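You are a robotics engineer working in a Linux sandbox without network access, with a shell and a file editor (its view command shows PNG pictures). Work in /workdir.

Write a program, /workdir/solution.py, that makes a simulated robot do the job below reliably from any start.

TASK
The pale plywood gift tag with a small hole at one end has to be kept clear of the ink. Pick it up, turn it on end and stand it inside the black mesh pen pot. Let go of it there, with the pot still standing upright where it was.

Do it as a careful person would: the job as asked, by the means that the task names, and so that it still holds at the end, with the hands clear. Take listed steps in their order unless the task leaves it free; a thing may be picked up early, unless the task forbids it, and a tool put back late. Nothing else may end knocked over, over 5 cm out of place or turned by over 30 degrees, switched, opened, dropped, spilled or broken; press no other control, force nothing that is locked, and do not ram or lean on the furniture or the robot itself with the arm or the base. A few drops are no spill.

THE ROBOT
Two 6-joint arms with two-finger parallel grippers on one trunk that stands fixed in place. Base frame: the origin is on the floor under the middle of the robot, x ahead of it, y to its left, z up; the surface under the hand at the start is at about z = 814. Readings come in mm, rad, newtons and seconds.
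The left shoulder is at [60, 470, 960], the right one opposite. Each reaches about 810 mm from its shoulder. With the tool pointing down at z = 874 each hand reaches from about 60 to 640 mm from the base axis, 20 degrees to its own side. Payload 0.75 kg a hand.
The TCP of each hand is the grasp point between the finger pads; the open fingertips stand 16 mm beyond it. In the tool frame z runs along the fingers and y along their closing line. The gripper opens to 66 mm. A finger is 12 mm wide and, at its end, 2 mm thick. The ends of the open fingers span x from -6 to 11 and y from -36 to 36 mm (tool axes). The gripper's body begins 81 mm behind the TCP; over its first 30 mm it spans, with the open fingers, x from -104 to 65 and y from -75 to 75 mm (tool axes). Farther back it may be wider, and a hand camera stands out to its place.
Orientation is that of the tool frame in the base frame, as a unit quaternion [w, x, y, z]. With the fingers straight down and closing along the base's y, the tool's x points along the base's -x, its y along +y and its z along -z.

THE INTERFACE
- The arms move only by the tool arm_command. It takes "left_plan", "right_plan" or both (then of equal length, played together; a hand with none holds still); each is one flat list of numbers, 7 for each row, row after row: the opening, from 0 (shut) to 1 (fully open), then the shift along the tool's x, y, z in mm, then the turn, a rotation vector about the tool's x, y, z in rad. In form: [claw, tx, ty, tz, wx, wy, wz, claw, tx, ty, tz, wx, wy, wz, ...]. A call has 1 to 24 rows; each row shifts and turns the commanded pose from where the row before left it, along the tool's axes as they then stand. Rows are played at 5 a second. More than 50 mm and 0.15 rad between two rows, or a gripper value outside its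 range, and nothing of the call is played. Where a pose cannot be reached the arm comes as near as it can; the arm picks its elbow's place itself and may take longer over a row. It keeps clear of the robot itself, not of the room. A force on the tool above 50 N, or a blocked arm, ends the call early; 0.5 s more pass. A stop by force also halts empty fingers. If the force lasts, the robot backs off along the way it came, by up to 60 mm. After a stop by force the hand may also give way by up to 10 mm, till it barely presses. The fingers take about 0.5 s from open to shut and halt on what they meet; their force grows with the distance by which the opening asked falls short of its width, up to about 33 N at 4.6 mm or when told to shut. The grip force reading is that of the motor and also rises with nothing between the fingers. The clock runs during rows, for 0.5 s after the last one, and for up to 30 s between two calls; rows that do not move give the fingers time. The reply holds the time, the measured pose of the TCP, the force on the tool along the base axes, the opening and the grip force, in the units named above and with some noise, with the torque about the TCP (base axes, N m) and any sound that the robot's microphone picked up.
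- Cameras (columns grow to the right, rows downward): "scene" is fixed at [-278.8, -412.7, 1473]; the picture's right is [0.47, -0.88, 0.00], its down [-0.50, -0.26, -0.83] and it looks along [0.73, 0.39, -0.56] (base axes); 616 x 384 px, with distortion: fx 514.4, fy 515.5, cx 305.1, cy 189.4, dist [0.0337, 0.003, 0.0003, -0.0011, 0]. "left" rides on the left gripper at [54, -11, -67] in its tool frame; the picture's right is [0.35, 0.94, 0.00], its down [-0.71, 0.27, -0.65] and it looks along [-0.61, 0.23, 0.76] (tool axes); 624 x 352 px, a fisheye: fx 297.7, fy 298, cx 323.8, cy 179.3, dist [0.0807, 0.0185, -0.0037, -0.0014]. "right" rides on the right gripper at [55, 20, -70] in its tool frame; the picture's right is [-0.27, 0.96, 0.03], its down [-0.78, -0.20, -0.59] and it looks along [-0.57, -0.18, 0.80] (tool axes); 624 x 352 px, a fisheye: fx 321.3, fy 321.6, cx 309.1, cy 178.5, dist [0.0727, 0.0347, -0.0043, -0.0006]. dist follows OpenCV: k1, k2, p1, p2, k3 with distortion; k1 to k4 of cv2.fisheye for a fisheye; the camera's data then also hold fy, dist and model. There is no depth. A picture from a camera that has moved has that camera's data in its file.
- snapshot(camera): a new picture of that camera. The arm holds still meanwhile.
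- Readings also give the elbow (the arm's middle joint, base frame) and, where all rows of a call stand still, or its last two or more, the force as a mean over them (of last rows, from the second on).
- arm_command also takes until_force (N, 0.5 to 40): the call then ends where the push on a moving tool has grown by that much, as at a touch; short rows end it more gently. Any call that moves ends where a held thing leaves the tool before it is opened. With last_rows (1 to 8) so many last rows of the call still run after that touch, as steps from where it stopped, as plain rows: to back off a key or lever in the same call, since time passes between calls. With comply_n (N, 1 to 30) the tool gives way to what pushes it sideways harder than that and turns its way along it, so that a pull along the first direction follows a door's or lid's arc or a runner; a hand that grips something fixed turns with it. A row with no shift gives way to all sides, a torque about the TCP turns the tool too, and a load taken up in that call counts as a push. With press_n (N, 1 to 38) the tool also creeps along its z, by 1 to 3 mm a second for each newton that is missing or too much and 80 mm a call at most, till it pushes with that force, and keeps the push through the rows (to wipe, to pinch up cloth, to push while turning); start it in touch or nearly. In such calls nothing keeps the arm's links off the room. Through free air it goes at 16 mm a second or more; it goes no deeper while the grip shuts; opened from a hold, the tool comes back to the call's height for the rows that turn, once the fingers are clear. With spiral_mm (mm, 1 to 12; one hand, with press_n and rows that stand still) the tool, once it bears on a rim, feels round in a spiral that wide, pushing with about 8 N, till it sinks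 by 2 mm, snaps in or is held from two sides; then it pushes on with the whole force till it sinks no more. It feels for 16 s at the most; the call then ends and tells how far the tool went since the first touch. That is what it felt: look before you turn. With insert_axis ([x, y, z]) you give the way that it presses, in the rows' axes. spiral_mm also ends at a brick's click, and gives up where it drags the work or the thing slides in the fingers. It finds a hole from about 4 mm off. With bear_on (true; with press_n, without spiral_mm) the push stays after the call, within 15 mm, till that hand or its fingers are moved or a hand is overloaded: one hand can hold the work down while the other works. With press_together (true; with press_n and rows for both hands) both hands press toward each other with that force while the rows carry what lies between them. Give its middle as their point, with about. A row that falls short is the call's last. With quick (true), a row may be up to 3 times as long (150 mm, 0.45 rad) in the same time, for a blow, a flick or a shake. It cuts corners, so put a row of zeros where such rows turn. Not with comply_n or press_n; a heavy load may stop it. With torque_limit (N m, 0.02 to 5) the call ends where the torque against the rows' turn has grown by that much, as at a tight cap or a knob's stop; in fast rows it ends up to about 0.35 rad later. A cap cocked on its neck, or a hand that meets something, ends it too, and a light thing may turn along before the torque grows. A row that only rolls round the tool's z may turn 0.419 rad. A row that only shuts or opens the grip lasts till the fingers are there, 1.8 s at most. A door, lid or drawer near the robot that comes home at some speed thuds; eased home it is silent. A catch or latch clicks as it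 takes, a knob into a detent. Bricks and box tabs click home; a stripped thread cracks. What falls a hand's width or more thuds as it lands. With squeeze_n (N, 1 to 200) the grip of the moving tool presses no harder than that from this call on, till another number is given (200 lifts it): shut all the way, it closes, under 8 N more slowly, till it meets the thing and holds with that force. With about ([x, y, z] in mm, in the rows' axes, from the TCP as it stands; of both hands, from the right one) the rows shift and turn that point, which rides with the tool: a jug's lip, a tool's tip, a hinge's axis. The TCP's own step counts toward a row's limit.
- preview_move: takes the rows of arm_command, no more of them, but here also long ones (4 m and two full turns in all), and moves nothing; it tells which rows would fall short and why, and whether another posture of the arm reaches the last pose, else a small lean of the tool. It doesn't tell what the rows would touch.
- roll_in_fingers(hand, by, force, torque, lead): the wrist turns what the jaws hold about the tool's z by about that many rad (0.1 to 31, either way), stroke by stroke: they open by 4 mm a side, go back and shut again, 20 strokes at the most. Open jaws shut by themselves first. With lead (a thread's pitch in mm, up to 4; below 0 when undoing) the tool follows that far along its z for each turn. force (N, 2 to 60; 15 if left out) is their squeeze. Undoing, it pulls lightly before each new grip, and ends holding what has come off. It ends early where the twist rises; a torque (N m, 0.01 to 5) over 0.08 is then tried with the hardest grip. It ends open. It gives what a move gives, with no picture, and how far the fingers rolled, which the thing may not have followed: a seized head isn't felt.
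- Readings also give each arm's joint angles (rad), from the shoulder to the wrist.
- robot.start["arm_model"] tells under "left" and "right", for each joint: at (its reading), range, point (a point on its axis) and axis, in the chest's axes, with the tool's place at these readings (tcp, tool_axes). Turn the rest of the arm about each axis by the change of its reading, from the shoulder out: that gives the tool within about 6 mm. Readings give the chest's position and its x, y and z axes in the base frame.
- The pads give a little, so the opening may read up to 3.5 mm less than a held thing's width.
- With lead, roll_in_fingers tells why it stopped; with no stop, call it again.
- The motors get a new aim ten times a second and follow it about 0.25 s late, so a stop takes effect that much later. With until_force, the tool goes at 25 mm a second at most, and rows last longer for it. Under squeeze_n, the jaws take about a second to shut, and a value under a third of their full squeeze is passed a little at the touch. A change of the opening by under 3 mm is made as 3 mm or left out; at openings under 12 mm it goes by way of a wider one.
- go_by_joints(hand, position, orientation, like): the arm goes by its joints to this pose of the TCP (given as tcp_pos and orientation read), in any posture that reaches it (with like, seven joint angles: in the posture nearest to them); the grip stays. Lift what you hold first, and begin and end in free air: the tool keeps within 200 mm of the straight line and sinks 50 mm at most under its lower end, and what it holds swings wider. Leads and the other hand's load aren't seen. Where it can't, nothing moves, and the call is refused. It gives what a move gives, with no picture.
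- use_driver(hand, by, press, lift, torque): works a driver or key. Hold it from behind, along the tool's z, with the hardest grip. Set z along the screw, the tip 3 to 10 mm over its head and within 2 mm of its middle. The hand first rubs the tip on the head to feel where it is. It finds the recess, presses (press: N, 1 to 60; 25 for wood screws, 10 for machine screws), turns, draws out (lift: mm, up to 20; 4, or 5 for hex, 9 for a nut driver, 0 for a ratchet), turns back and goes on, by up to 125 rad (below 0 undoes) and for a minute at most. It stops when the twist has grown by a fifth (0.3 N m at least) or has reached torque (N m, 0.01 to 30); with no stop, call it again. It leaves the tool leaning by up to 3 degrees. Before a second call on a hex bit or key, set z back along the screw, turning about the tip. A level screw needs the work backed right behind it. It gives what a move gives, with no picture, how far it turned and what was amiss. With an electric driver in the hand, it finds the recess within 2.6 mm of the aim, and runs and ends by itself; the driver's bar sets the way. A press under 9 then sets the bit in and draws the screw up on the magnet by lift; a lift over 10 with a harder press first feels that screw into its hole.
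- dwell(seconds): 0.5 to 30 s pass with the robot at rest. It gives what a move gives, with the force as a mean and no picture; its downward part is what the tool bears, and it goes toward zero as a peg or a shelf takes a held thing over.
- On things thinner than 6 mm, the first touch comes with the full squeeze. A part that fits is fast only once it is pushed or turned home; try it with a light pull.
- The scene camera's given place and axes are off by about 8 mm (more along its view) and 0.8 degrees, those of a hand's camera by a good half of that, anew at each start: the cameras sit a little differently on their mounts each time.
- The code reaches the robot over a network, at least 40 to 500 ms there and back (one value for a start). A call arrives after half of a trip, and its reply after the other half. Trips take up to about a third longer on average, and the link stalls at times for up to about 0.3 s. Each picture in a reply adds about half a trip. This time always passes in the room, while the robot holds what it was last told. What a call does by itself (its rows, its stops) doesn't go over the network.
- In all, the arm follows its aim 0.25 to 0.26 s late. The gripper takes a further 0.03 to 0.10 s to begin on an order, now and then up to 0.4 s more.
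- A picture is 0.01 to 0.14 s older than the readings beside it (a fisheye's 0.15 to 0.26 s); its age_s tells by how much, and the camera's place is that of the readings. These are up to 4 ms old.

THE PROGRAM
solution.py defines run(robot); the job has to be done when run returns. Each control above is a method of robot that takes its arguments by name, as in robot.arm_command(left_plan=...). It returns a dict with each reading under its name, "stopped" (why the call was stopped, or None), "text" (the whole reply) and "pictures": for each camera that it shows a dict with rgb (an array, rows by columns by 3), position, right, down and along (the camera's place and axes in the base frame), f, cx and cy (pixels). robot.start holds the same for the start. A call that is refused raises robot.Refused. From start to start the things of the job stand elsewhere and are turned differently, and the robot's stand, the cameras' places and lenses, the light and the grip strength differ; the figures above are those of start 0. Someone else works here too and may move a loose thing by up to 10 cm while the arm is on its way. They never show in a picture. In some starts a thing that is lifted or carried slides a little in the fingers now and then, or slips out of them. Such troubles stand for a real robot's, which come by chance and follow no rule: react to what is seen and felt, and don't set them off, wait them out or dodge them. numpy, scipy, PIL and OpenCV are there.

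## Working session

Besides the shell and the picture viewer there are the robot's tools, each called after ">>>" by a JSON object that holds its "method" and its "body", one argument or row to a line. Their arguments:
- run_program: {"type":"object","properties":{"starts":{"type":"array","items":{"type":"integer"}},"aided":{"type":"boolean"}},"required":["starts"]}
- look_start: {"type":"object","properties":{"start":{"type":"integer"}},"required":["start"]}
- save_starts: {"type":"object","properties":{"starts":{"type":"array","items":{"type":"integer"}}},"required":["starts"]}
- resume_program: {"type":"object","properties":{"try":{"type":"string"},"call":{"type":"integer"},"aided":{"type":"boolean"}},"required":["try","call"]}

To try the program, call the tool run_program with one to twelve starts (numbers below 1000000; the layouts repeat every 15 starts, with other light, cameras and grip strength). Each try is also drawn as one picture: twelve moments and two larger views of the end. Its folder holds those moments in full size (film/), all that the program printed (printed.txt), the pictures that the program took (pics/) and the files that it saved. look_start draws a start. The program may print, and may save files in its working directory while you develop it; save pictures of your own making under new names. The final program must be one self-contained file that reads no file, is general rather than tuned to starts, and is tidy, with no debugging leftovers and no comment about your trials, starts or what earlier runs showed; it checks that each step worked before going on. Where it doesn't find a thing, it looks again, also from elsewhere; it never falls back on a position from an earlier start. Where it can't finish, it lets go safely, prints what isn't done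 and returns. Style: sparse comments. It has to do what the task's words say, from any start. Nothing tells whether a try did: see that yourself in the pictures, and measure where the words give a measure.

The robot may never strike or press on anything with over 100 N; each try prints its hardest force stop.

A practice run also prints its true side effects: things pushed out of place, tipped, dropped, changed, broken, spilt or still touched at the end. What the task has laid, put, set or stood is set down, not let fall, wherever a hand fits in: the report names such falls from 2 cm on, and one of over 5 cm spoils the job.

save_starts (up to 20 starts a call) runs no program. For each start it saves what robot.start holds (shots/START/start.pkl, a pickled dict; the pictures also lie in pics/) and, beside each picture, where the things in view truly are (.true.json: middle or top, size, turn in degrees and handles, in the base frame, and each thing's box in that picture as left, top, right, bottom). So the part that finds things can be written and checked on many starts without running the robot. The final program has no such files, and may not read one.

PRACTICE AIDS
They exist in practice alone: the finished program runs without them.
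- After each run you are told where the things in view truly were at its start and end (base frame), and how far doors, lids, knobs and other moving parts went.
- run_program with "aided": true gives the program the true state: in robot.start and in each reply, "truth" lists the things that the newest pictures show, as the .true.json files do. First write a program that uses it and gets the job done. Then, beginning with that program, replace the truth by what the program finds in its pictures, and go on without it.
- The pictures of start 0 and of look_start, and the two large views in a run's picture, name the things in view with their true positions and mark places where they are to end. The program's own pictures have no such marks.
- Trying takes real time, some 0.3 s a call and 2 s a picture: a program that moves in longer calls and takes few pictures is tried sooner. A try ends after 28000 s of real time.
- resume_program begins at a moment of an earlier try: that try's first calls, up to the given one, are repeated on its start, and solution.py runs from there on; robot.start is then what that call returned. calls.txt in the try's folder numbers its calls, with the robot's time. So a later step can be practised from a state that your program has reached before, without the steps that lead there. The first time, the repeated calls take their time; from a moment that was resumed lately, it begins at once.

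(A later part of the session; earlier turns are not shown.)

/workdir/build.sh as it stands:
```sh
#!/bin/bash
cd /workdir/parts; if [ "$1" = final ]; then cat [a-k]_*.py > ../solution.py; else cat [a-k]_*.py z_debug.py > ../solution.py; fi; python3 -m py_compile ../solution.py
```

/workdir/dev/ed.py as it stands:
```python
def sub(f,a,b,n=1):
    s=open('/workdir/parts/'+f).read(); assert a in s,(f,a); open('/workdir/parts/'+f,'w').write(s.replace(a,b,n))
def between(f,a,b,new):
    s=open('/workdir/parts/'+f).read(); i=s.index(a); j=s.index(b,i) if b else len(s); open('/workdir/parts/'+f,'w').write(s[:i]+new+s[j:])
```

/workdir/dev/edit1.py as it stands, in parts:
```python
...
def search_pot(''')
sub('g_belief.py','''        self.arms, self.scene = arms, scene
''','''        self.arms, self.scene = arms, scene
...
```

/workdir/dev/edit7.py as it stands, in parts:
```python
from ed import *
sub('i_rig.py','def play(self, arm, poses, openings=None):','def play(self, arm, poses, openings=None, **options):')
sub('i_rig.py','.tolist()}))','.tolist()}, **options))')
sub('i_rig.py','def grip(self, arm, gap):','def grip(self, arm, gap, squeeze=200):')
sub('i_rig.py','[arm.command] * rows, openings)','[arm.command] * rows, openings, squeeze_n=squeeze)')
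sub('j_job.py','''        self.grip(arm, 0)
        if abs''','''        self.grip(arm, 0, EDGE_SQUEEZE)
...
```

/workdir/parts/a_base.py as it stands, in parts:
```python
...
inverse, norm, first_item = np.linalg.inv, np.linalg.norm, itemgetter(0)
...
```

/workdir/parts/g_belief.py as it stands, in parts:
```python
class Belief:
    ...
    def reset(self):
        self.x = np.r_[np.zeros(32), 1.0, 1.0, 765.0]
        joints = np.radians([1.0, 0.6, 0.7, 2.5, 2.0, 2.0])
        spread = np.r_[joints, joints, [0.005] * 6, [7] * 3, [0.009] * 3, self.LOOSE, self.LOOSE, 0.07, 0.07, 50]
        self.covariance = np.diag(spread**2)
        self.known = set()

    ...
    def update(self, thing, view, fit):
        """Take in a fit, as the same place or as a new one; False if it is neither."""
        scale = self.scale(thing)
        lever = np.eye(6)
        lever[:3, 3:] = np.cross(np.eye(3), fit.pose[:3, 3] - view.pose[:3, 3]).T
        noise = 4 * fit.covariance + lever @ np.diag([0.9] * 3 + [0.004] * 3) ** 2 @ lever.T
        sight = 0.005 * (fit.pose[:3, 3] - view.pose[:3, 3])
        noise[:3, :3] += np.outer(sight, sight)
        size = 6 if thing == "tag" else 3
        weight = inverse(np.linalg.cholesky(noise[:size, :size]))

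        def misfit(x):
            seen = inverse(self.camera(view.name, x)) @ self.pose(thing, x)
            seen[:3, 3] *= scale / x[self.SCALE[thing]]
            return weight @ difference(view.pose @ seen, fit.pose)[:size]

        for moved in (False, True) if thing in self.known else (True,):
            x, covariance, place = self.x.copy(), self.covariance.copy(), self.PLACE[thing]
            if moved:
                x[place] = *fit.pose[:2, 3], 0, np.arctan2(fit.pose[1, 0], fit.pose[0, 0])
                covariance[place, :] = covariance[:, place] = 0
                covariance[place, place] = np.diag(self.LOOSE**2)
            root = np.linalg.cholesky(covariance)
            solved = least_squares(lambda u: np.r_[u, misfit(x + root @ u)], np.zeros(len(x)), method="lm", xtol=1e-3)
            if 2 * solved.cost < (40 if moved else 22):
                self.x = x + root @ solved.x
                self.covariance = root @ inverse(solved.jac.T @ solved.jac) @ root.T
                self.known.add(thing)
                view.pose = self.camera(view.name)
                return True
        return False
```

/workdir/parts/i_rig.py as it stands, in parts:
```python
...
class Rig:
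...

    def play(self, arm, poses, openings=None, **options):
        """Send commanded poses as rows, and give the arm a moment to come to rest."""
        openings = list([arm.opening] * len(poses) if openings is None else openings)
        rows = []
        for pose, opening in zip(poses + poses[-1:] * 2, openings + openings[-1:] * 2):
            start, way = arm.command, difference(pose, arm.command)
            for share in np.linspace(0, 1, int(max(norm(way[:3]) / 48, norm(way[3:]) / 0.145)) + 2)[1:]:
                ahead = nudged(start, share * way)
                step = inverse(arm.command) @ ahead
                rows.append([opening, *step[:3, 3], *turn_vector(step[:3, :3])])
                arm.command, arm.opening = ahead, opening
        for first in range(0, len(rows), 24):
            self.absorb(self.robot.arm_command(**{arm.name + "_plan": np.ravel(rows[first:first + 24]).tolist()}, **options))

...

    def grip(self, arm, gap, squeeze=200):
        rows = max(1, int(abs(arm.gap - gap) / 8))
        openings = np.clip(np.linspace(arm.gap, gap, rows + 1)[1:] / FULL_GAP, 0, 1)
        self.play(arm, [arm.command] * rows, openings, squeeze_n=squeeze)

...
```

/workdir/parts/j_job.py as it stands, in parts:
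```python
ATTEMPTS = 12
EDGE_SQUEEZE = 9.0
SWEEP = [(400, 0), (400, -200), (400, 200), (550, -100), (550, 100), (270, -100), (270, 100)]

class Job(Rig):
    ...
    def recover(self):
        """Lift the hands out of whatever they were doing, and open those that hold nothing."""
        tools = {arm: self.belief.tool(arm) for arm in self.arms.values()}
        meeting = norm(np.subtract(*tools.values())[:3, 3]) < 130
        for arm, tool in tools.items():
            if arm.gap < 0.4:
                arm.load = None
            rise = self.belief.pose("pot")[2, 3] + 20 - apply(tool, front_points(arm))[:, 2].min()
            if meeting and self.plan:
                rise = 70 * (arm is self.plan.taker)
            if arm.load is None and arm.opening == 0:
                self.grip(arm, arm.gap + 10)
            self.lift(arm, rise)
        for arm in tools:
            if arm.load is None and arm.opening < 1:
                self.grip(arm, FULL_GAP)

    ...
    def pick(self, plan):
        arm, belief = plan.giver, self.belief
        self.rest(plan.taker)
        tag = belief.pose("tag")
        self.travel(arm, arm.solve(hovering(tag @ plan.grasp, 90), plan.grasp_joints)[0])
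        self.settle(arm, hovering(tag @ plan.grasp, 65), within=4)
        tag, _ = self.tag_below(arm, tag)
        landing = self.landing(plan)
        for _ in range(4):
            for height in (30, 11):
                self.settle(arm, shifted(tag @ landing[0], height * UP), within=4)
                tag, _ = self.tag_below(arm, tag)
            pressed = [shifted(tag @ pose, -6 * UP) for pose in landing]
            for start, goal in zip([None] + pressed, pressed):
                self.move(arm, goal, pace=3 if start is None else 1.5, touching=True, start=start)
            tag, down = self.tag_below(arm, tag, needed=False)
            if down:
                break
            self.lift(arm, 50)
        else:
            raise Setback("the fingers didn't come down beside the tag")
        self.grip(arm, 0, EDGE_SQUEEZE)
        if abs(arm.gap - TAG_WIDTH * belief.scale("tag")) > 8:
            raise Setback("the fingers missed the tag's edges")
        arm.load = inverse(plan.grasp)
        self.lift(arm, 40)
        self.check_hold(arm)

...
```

```bash
cd /workdir/dev; cat > edit8.py <<'E'
from ed import *
sub('i_rig.py','def play(self, arm, poses, openings=None, **options):','def play(self, arm, poses, openings=None):')
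sub('i_rig.py','.tolist()}, **options))','.tolist()}))')
sub('i_rig.py','def grip(self, arm, gap, squeeze=200):','def grip(self, arm, gap):')
sub('i_rig.py','[arm.command] * rows, openings, squeeze_n=squeeze)','[arm.command] * rows, openings)')
sub('j_job.py','self.grip(arm, 0, EDGE_SQUEEZE)','self.grip(arm, 0)')
sub('j_job.py','EDGE_SQUEEZE = 9.0\n','EMPTY_GAP = 1.2\n')
sub('j_job.py','arm.gap < 0.4','arm.gap < EMPTY_GAP',5)
between('g_belief.py','        weight = inverse(np.linalg.cholesky','        def misfit','\n')
sub('g_belief.py','''            root = np.linalg.cholesky(covariance)
''','''            # Once it has moved, the tag may lie aslant on the edge of something.
            aslant = self.aslant or (moved and thing == "tag" and thing in self.known)
            weight = inverse(np.linalg.cholesky((noise + aslant * np.diag([0, 0, 2, 0.04, 0.04, 0]) ** 2)[:size, :size]))
            root = np.linalg.cholesky(covariance)
''')
sub('g_belief.py','''                self.x = x + root @ solved.x
''','''                self.x, self.aslant = x + root @ solved.x, aslant
''')
sub('g_belief.py','self.known = set()','self.known, self.aslant = set(), False')
E
python3 edit8.py; cd ..; ./build.sh; grep -h "tips\|^SB\|attempt\|pick miss" runs/021_start109/dbg.txt | sed -n '/^\[44\]/,/^\[46\]/p;/^\[67\]/,/^\[73\]/p' | cut -c1-150; cd dev; python3 sheet.py 0.7 21:109 45,69,72,87
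```

```text
[44] c131 spot tag left [517.6 -10.5 709. ] sc 0.932 err [ -1.5   3.5 -10. ] tilt 0 yaw -75.0 tips [-19.2 -32.5   7.6] [-19.3  32.9  10.7]
   move c132 left pick miss [ 5.  -1.8  7.2 -0.5 -0.6 -0.1] F [-22.2  19.5  13.2] gap 66.0 held [ 0.  1. -4.  3. -4. -1.]
[45] c133 spot tag left [518.3 -10.6 709.2] sc 0.932 err [-0.8  3.4 -9.8] tilt 0 yaw -75.0 tips [-14.9 -28.8  -1.2] [-14.5  37.1   2.1]
   move c134 left pick miss [-1.   1.1 -1.1  0.3  0.1 -0.3] F [ 19.7 -17.1  -9.4] gap 65.5 held [  0. -30.  -3.   1.   2.   2.]
   move c135 left pick miss [-0.3  1.4 -2.1  0.2 -0.  -0.3] F [ 3.9 -2.7  5.6] gap 65.5 held [ 2. -2. -4.  1.  1.  3.]
[46] c136 spot tag left [518.9 -10.5 710.6] sc 0.933 err [-0.1  3.6 -8.4] tilt 0 yaw -75.0 tips [-19.7 -33.4  25.3] [-19.5  32.1  25.2]
[67] c192 spot tag left [503.   18.4 710.1] sc 0.938 err [ 0.   4.4 -8.9] tilt 0 yaw -55.0 tips [-17.9  31.6  28.1] [-17.9 -33.9  26.6]
   move c193 left pick miss [-1.1 -0.1 -0.5  0.1  0.2  0. ] F [-15.3  14.2   5.7] gap 65.5 held [ -2.  -1. -12.   2.   0.  -2.]
[68] c194 spot tag left [503.3  18.5 710.2] sc 0.938 err [ 0.3  4.5 -8.8] tilt 0 yaw -55.0 tips [-18.7  31.5   8.7] [-18.8 -34.    7.7]
   move c195 left pick miss [ 1.5 -3.1  7.5 -0.5 -0.3 -0.1] F [-11.9  10.5   9.7] gap 65.5 held [-2.  4. -8.  0. -4. -1.]
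[69] c196 spot tag left [504.3  17.  710.4] sc 0.938 err [ 0.3  4.  -8.6] tilt 0 yaw -56.0 tips [-17.1  31.9  -0.3] [-15.3 -33.6  -1.3]
   move c197 left pick miss [-0.8  1.3 -2.1  0.5  0.4 -0. ] F [-1.6  1.8 -8.8] gap 65.5 held [ -2. -31.  -9.  -1.  -0.  -1.]
   move c198 left pick miss [ 1.5 -1.9  0.3 -0.5 -0.5  0. ] F [ 0.6 -1.6  4.3] gap 65.5 held [-2. -2. -9.  1.  1. -2.]
[70] c199 spot tag left [504.   17.6 710.2] sc 0.938 err [-0.1  3.6 -8.8] tilt 0 yaw -56.0 tips [-15.   32.4  29.1] [-15.  -33.1  27.5]
   move c200 left pick miss [-0.4  0.1  2.7  0.   0.1 -0.2] F [-4.2  3.5  4.7] gap 65.5 held [ -2.   1. -10.   0.  -2.   1.]
[71] c201 spot tag left [504.3  17.3 711.2] sc 0.938 err [ 0.2  3.3 -7.8] tilt 0 yaw -56.0 tips [-18.7  32.3  11.1] [-19.  -33.2  10.1]
   move c202 left pick miss [ 2.4 -1.8  7.6 -0.7 -0.6  0.2] F [-16.   15.2  12.1] gap 65.5 held [ -1.   9. -12.  -0.   1.  -0.]
[72] c203 spot tag left [504.8  17.1 711.5] sc 0.938 err [ 0.7  3.1 -7.5] tilt 0 yaw -56.0 tips [-15.5  33.5  -0.3] [-15.2 -32.   -1.4]
   move c204 left pick miss [-1.6  1.9 -2.6  0.5  0.5  0. ] F [ 2.6 -2.3 -7.9] gap 65.5 held [ -1. -29. -11.  -1.  -1.   0.]
   move c205 left pick miss [ 1.6 -1.  -0.  -0.3 -0.4  0.1] F [-0.6 -0.2  4.9] gap 65.5 held [ -1.   1. -10.   1.   4.  -1.]
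[73] c206 spot tag left [504.3  17.8 711.5] sc 0.938 err [ 0.2  3.8 -7.5] tilt 0 yaw -56.0 tips [-15.6  33.1  28.5] [-15.4 -32.4  27. ]
```

View /workdir/pics/sheet.png

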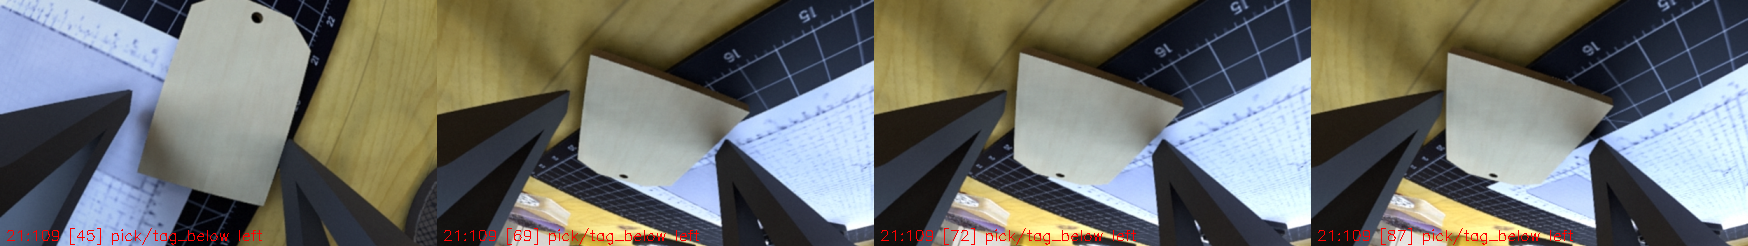

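```bash
cd /workdir && ls && cat build.sh && wc -l parts/* && cat parts/j_job.py
```

```text
__pycache__
build.sh
dev
parts
pics
runs
shots
solution.py
start0
#!/bin/bash
cd /workdir/parts; if [ "$1" = final ]; then cat [a-k]_*.py > ../solution.py; else cat [a-k]_*.py z_debug.py > ../solution.py; fi; python3 -m py_compile ../solution.py
   75 parts/a_base.py
  125 parts/b_view.py
   40 parts/c_fingers.py
  162 parts/d_tag.py
   73 parts/e_pot.py
  116 parts/f_arm.py
   88 parts/g_belief.py
  268 parts/h_plan.py
  141 parts/i_rig.py
  325 parts/j_job.py
   46 parts/x_exp2.py
   87 parts/z_debug.py
 1546 total
ATTEMPTS = 12
EMPTY_GAP = 1.2
SWEEP = [(400, 0), (400, -200), (400, 200), (550, -100), (550, 100), (270, -100), (270, 100)]


class Job(Rig):
    plan = None
    handed_over = False
    tag_confirmed = pot_confirmed = False  # lost from a close view, then found again at the same place

    def spot(self, thing, view, search=True):
        """Find a thing on the desk in a view; returns its pose as that view has it, or None."""
        belief, fit = self.belief, None
        pose, scale = belief.pose(thing), belief.scale(thing)
        for searching in (False, True) if search else (False,):
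            if searching:
                rough = belief.spread(belief.DESK) > 8
                zooms = np.geomspace(0.75, 1.33, 11) if rough else np.array([0.9, 0.95, 1, 1.05, 1.1])
                if thing == "tag":
                    fit = search_tag(view, pose[2, 3], scale, zooms)
                else:
                    fit = search_pot(view, belief.desk, scale, zooms)
            elif thing in belief.known:
                fit = track_tag(view, pose, scale, 20) if thing == "tag" else track_pot(view, pose[:3, 3], scale, 20)
            if fit:
                seen = inverse(view.pose) @ fit.pose
                if belief.update(thing, view, fit):
                    seen[:3, 3] *= belief.scale(thing) / scale
                    return view.pose @ seen
        return None

    def look_at(self, arm, target, distances=(330, 290, 370), slopes=(0.9, 0.75, 1.05, 0.6), swing=0.0):
        bearings = bearing(target - arm.shoulder) + swing + np.array([0, 0.35, -0.35, 0.7, -0.7])
        q = self.planner.lookout(arm, target, distances, slopes, bearings)
        if q is not None:
            self.travel(arm, q)
        return self.view(arm.name, calibrate=True)

    def find(self, thing, arms):
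        """Look for a thing where it was last seen, and then over the whole desk."""
        belief = self.belief
        places = [belief.pose(thing)[:2, 3]] if thing in belief.known else []
        for place in places + SWEEP:
            for arm in arms:
                view = self.look_at(arm, np.r_[place, belief.desk + 30])
                if self.spot(thing, view) is not None:
                    return arm, view
        if self.planner.free_spot is None:
            belief.reset()
        raise Setback(f"the {thing} wasn't found")

    def survey(self):
        """Find both things, and tell on which sides of the tag something lies close.

        Seeing them from both hands also shows the errors of the arms.
        """
        view = self.view("scene")
        for thing in ("tag", "pot"):
            self.spot(thing, view)
        for arm in self.arms.values():
            if not arm.anchored:
                self.rest(arm)
        for thing, other in (("pot", "tag"), ("tag", "pot")):
            arm, first = self.find(thing, list(self.arms.values()))
            self.spot(other, first, search=False)
            second = self.look_at(self.planner.other(arm), np.r_[self.belief.pose(thing)[:2, 3], self.belief.desk + 30])
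            self.spot(thing, second)
            self.spot(other, second, search=False)
        edges = [clutter(view, self.belief.pose("tag"), self.belief.scale("tag")) for view in (first, second)]
        return np.prod(edges, axis=0) > 0.011

    def slide(self, arm, start, shift, q):
        """Push the tag along the desk by its edge."""
        self.rest(self.planner.other(arm))
        self.grip(arm, 3)
        self.travel(arm, q)
        self.settle(arm, shifted(start, 20 * UP), within=4)
        expected = self.belief.pose("tag")
        self.check_unmoved(self.spot("tag", self.view("scene")), expected)
        self.move(arm, shifted(start, -5 * UP), pace=4, touching=True)
        down = shifted(self.belief.tool(arm), -2 * UP)
        self.move(arm, shifted(down, shift), pace=6, touching=True, start=down)
        self.recover()

    def prepare(self):
        for strokes_left in (2, 1, 0):
            before = self.belief.pose("tag")
            crowded = self.survey()
            tag = self.belief.pose("tag")
            self.tag_confirmed = norm(difference(tag, before)[:3]) < 10
            if self.planner.free_spot is None:
                self.planner.free_spot = tag[:3, 3]
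            self.plan, stroke = self.planner.choose(crowded)
            if not (stroke and strokes_left):
                break
            self.slide(*stroke)
        if self.plan is None:
            raise Setback("the tag can't be reached where it lies")

    def recover(self):
        """Lift the hands out of whatever they were doing, and open those that hold nothing."""
        tools = {arm: self.belief.tool(arm) for arm in self.arms.values()}
        meeting = norm(np.subtract(*tools.values())[:3, 3]) < 130
        for arm, tool in tools.items():
            if arm.gap < EMPTY_GAP:
                arm.load = None
            rise = self.belief.pose("pot")[2, 3] + 20 - apply(tool, front_points(arm))[:, 2].min()
            if meeting and self.plan:
                rise = 70 * (arm is self.plan.taker)
            if arm.load is None and arm.opening == 0:
                self.grip(arm, arm.gap + 10)
            self.lift(arm, rise)
        for arm in tools:
            if arm.load is None and arm.opening < 1:
                self.grip(arm, FULL_GAP)

    def landing(self, plan):
        """Tool poses in the tag's frame that bring the fingertips down beside it.

        A tag nearly as wide as the opening is met by one finger first, which nudges it while the other comes down.
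        """
        tag, spare = self.belief.pose("tag"), (FULL_GAP - TAG_WIDTH * self.belief.scale("tag")) / 2
        options = []
        for side in (-1, 1) if spare < 3 else ():
            aside, axes = np.array([0.0, side, 0.0]), turn([-0.14 * side, 0, 0])
            pivot = apply(plan.grasp, TIP) + FULL_GAP / 2 * aside
            tilted = frame(pivot - axes @ pivot, axes) @ plan.grasp
            poses = [shifted(tilted, 3 * aside), shifted(tilted, -(spare + 3) * aside), shifted(plan.grasp, -(spare + 6) * aside)]
            room = min(self.planner.room(tag @ pose) for pose in poses)
            reach = norm(apply(tag @ tilted, [0, 0, -WRIST]) - plan.giver.shoulder)
            if room > 6 and reach < 595:
                options.append((reach / 10 - min(room, 20), poses))
        return min(options, key=first_item)[1] if options else [plan.grasp]

    def check_unmoved(self, tag, expected):
        if tag is not None and norm(difference(tag, expected) * [1, 1, 0, 0, 0, 80]) > 22:
            raise Setback("the tag has moved")

    def tag_below(self, arm, expected, needed=True):
        """The lying tag's pose from close by, levelled, and whether both fingertips are down beside it."""
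        tag = self.spot("tag", self.view(arm.name), search=False)
        self.check_unmoved(tag, expected)
        if tag is None:
            if needed and not self.tag_confirmed:
                raise Setback("the tag isn't seen where it was")
            return expected, True
        tips = apply(inverse(tag) @ self.belief.tool(arm), TIP + np.outer([1, -1], [0, FULL_GAP / 2, 0]))
        return frame(tag[:3, 3], turn(bearing(tag[:3, 0]) * UP)), tips[:, 2].max() < -1

    def pick(self, plan):
        arm, belief = plan.giver, self.belief
        self.rest(plan.taker)
        tag = belief.pose("tag")
        self.travel(arm, arm.solve(hovering(tag @ plan.grasp, 90), plan.grasp_joints)[0])
        self.settle(arm, hovering(tag @ plan.grasp, 65), within=4)
        tag, _ = self.tag_below(arm, tag)
        landing = self.landing(plan)
        for _ in range(4):
            for height in (30, 11):
                self.settle(arm, shifted(tag @ landing[0], height * UP), within=4)
                tag, _ = self.tag_below(arm, tag)
            pressed = [shifted(tag @ pose, -6 * UP) for pose in landing]
            for start, goal in zip([None] + pressed, pressed):
                self.move(arm, goal, pace=3 if start is None else 1.5, touching=True, start=start)
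            tag, down = self.tag_below(arm, tag, needed=False)
            if down:
                break
            self.lift(arm, 50)
        else:
            raise Setback("the fingers didn't come down beside the tag")
        self.grip(arm, 0)
        if abs(arm.gap - TAG_WIDTH * belief.scale("tag")) > 8:
            raise Setback("the fingers missed the tag's edges")
        arm.load = inverse(plan.grasp)
        self.lift(arm, 40)
        self.check_hold(arm)

    def check_hold(self, arm):
        if arm.gap < EMPTY_GAP:
            arm.load = None
            raise Setback("the tag isn't in the hand")

    def held_tag(self, view, arm):
        """Measure how the tag sits in a hand; returns its pose."""
        tool = self.belief.tool(arm)
        for reach in (12, 24):
            tag = track_held_tag(view, tool @ arm.load, self.belief.scale("tag"), reach)
            if tag is not None:
                arm.load = inverse(tool) @ tag
                break
        if arm is self.plan.taker:
            arm.load[:3, :3] = axes_from(arm.load[:3, 0], [0, arm.load[1, 2], 0])
        return tool @ arm.load

    def hand_over(self, plan):
        giver, taker, belief = plan.giver, plan.taker, self.belief
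        self.travel(giver, plan.giver_joints)
        self.check_hold(giver)
        goal = self.held_tag(self.view(giver.name), giver) @ plan.upright @ plan.pinch
        self.travel(taker, taker.solve(shifted(goal, 80 * UP), REST)[0])
        self.move(taker, shifted(goal, 40 * UP))
        self.settle(taker, self.held_tag(self.view(giver.name), giver) @ plan.upright @ plan.pinch)
        self.check_hold(giver)
        self.grip(taker, 0)
        self.check_hold(taker)
        tag = self.held_tag(self.view(giver.name), giver)
        giver.load, taker.load, self.handed_over = None, inverse(belief.tool(taker)) @ tag, True
        self.grip(giver, FULL_GAP)
        self.move(giver, shifted(belief.tool(giver), DRAW_BACK * tag[:3, 2]), pace=8)
        self.check_hold(taker)
        self.held_tag(self.view(giver.name), taker)
        home = unit((taker.shoulder - tag[:3, 3]) * LEVEL)
        self.move(taker, shifted(belief.tool(taker), 30 * UP + 40 * home - 25 * tag[:3, 2]))

    def watch_pot(self, eye, above):
        """Turn the free hand's camera on the pot and on the face of the tag above it."""
        rim = self.belief.pose("pot")[:3, 3]
        normal = above[:3, 1] * np.sign(above[:3, 1] @ (rim - eye.shoulder))
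        return self.look_at(eye, rim - 10 * UP, (300, 340, 380), (0.65, 0.8, 0.5), bearing(normal) - bearing(rim - eye.shoulder))

    def pot_below(self, plan, view, expected):
        """The middle of the pot's rim, if it still stands under the tag."""
        pot = self.spot("pot", view)
        if pot is None and not self.pot_confirmed:
            self.rest(plan.taker)
            self.find("pot", [plan.giver])
            self.pot_confirmed = norm(self.belief.pose("pot")[:3, 3] - expected) < 8
            raise Setback("the pot wasn't seen under the tag")
        rim = expected if pot is None else pot[:3, 3]
        if norm(rim - expected) > 20:
            raise Setback("the pot has moved")
        return rim

    def insert(self, plan):
        eye, arm, belief = plan.giver, plan.taker, self.belief
        self.rest(eye)
        pinch = inverse(arm.load @ plan.upright)
        _, above, q = self.planner.over_pot(arm, pinch)
        if above is None:
            raise Setback("the pot can't be reached")
        self.travel(arm, arm.solve(shifted(above @ pinch, 15 * UP), q)[0])
        self.move(arm, above @ pinch)
        self.check_hold(arm)
        half, depth = TAG_LENGTH / 2 * belief.scale("tag"), (POT_HEIGHT - POT_FLOOR) * belief.scale("pot")
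        rim = belief.pose("pot")[:3, 3]
        for stage, height in enumerate((10, -25, -depth - 5)):
            if stage < 2:
                view = self.view(eye.name) if stage else self.watch_pot(eye, above)
                rim = self.pot_below(plan, view, rim)
                self.held_tag(view, arm)
            goal = frame(rim + (half + height) * UP, above[:3, :3]) @ inverse(arm.load @ plan.upright)
            self.move(arm, goal, pace=6, touching=height < 0)
            self.check_hold(arm)
            if belief.tool(arm)[2, 3] - goal[2, 3] > 17:
                raise Setback("the tag caught on the pot")
        self.grip(arm, 10)
        arm.load = None
        self.lift(arm, 70, pace=6)
        self.rest(arm)

    def tag_in_pot(self):
        """Look down into the upright pot."""
        for arm in sorted(self.arms.values(), key=lambda arm: -arm.gap):
            if "pot" not in self.belief.known:
                self.find("pot", [arm])
            if arm.opening < 1:
                self.grip(arm, FULL_GAP)
            self.rest(self.planner.other(arm))
            view = self.look_at(arm, self.belief.pose("pot")[:3, 3] - 30 * UP, (270, 310, 240), (1.25, 1.15, 1.35, 1.05))
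            pot = self.spot("pot", view)
            if pot is not None and pale_share(view, pot, self.belief.scale("pot")) > 0.08:
                return True
        return False

    def attempt(self):
        """Take the job up from whatever state it is in."""
        self.recover()
        if all(arm.load is None for arm in self.arms.values()):
            if self.handed_over and self.tag_in_pot():
                return
            self.prepare()
            self.pick(self.plan)
        if self.plan.giver.load is not None:
            self.hand_over(self.plan)
        self.insert(self.plan)
        if not self.tag_in_pot():
            raise Setback("the tag isn't seen standing in the upright pot")

    def put_back(self, arm):
        """Set a held tag down where it was taken from."""
        tag = self.belief.pose("tag")
        if arm is self.plan.taker:
            middle = np.r_[tag[:2, 3], self.belief.desk + TAG_LENGTH / 2 * self.belief.scale("tag")]
            tag = frame(middle, turn(bearing(middle - arm.shoulder) * UP)) @ inverse(self.plan.upright)
        tool = tag @ inverse(arm.load)
        self.rest(self.planner.other(arm))
        self.travel(arm, arm.solve(shifted(tool, 70 * UP), REST)[0])
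        self.move(arm, shifted(tool, -4 * UP), pace=5, touching=True)
        self.grip(arm, arm.gap + 10)
        arm.load = None
        self.lift(arm, 70)

    def withdraw(self):
        for arm in sorted(self.arms.values(), key=lambda arm: arm.load is None):
            try:
                self.recover()
                if arm.load is not None:
                    self.put_back(arm)
                self.rest(arm)
            except (Setback, self.robot.Refused) as trouble:
                print(f"The {arm.name} hand couldn't be withdrawn: {trouble}")


def run(robot):
    job = Job(robot)
    for _ in range(ATTEMPTS):
        try:
            job.attempt()
            print("The tag stands in the pen pot.")
            break
        except (Setback, robot.Refused) as trouble:
            print("Setback:", trouble)
    else:
        print("Not done: the tag isn't known to stand in the pen pot.")
    job.withdraw()
```

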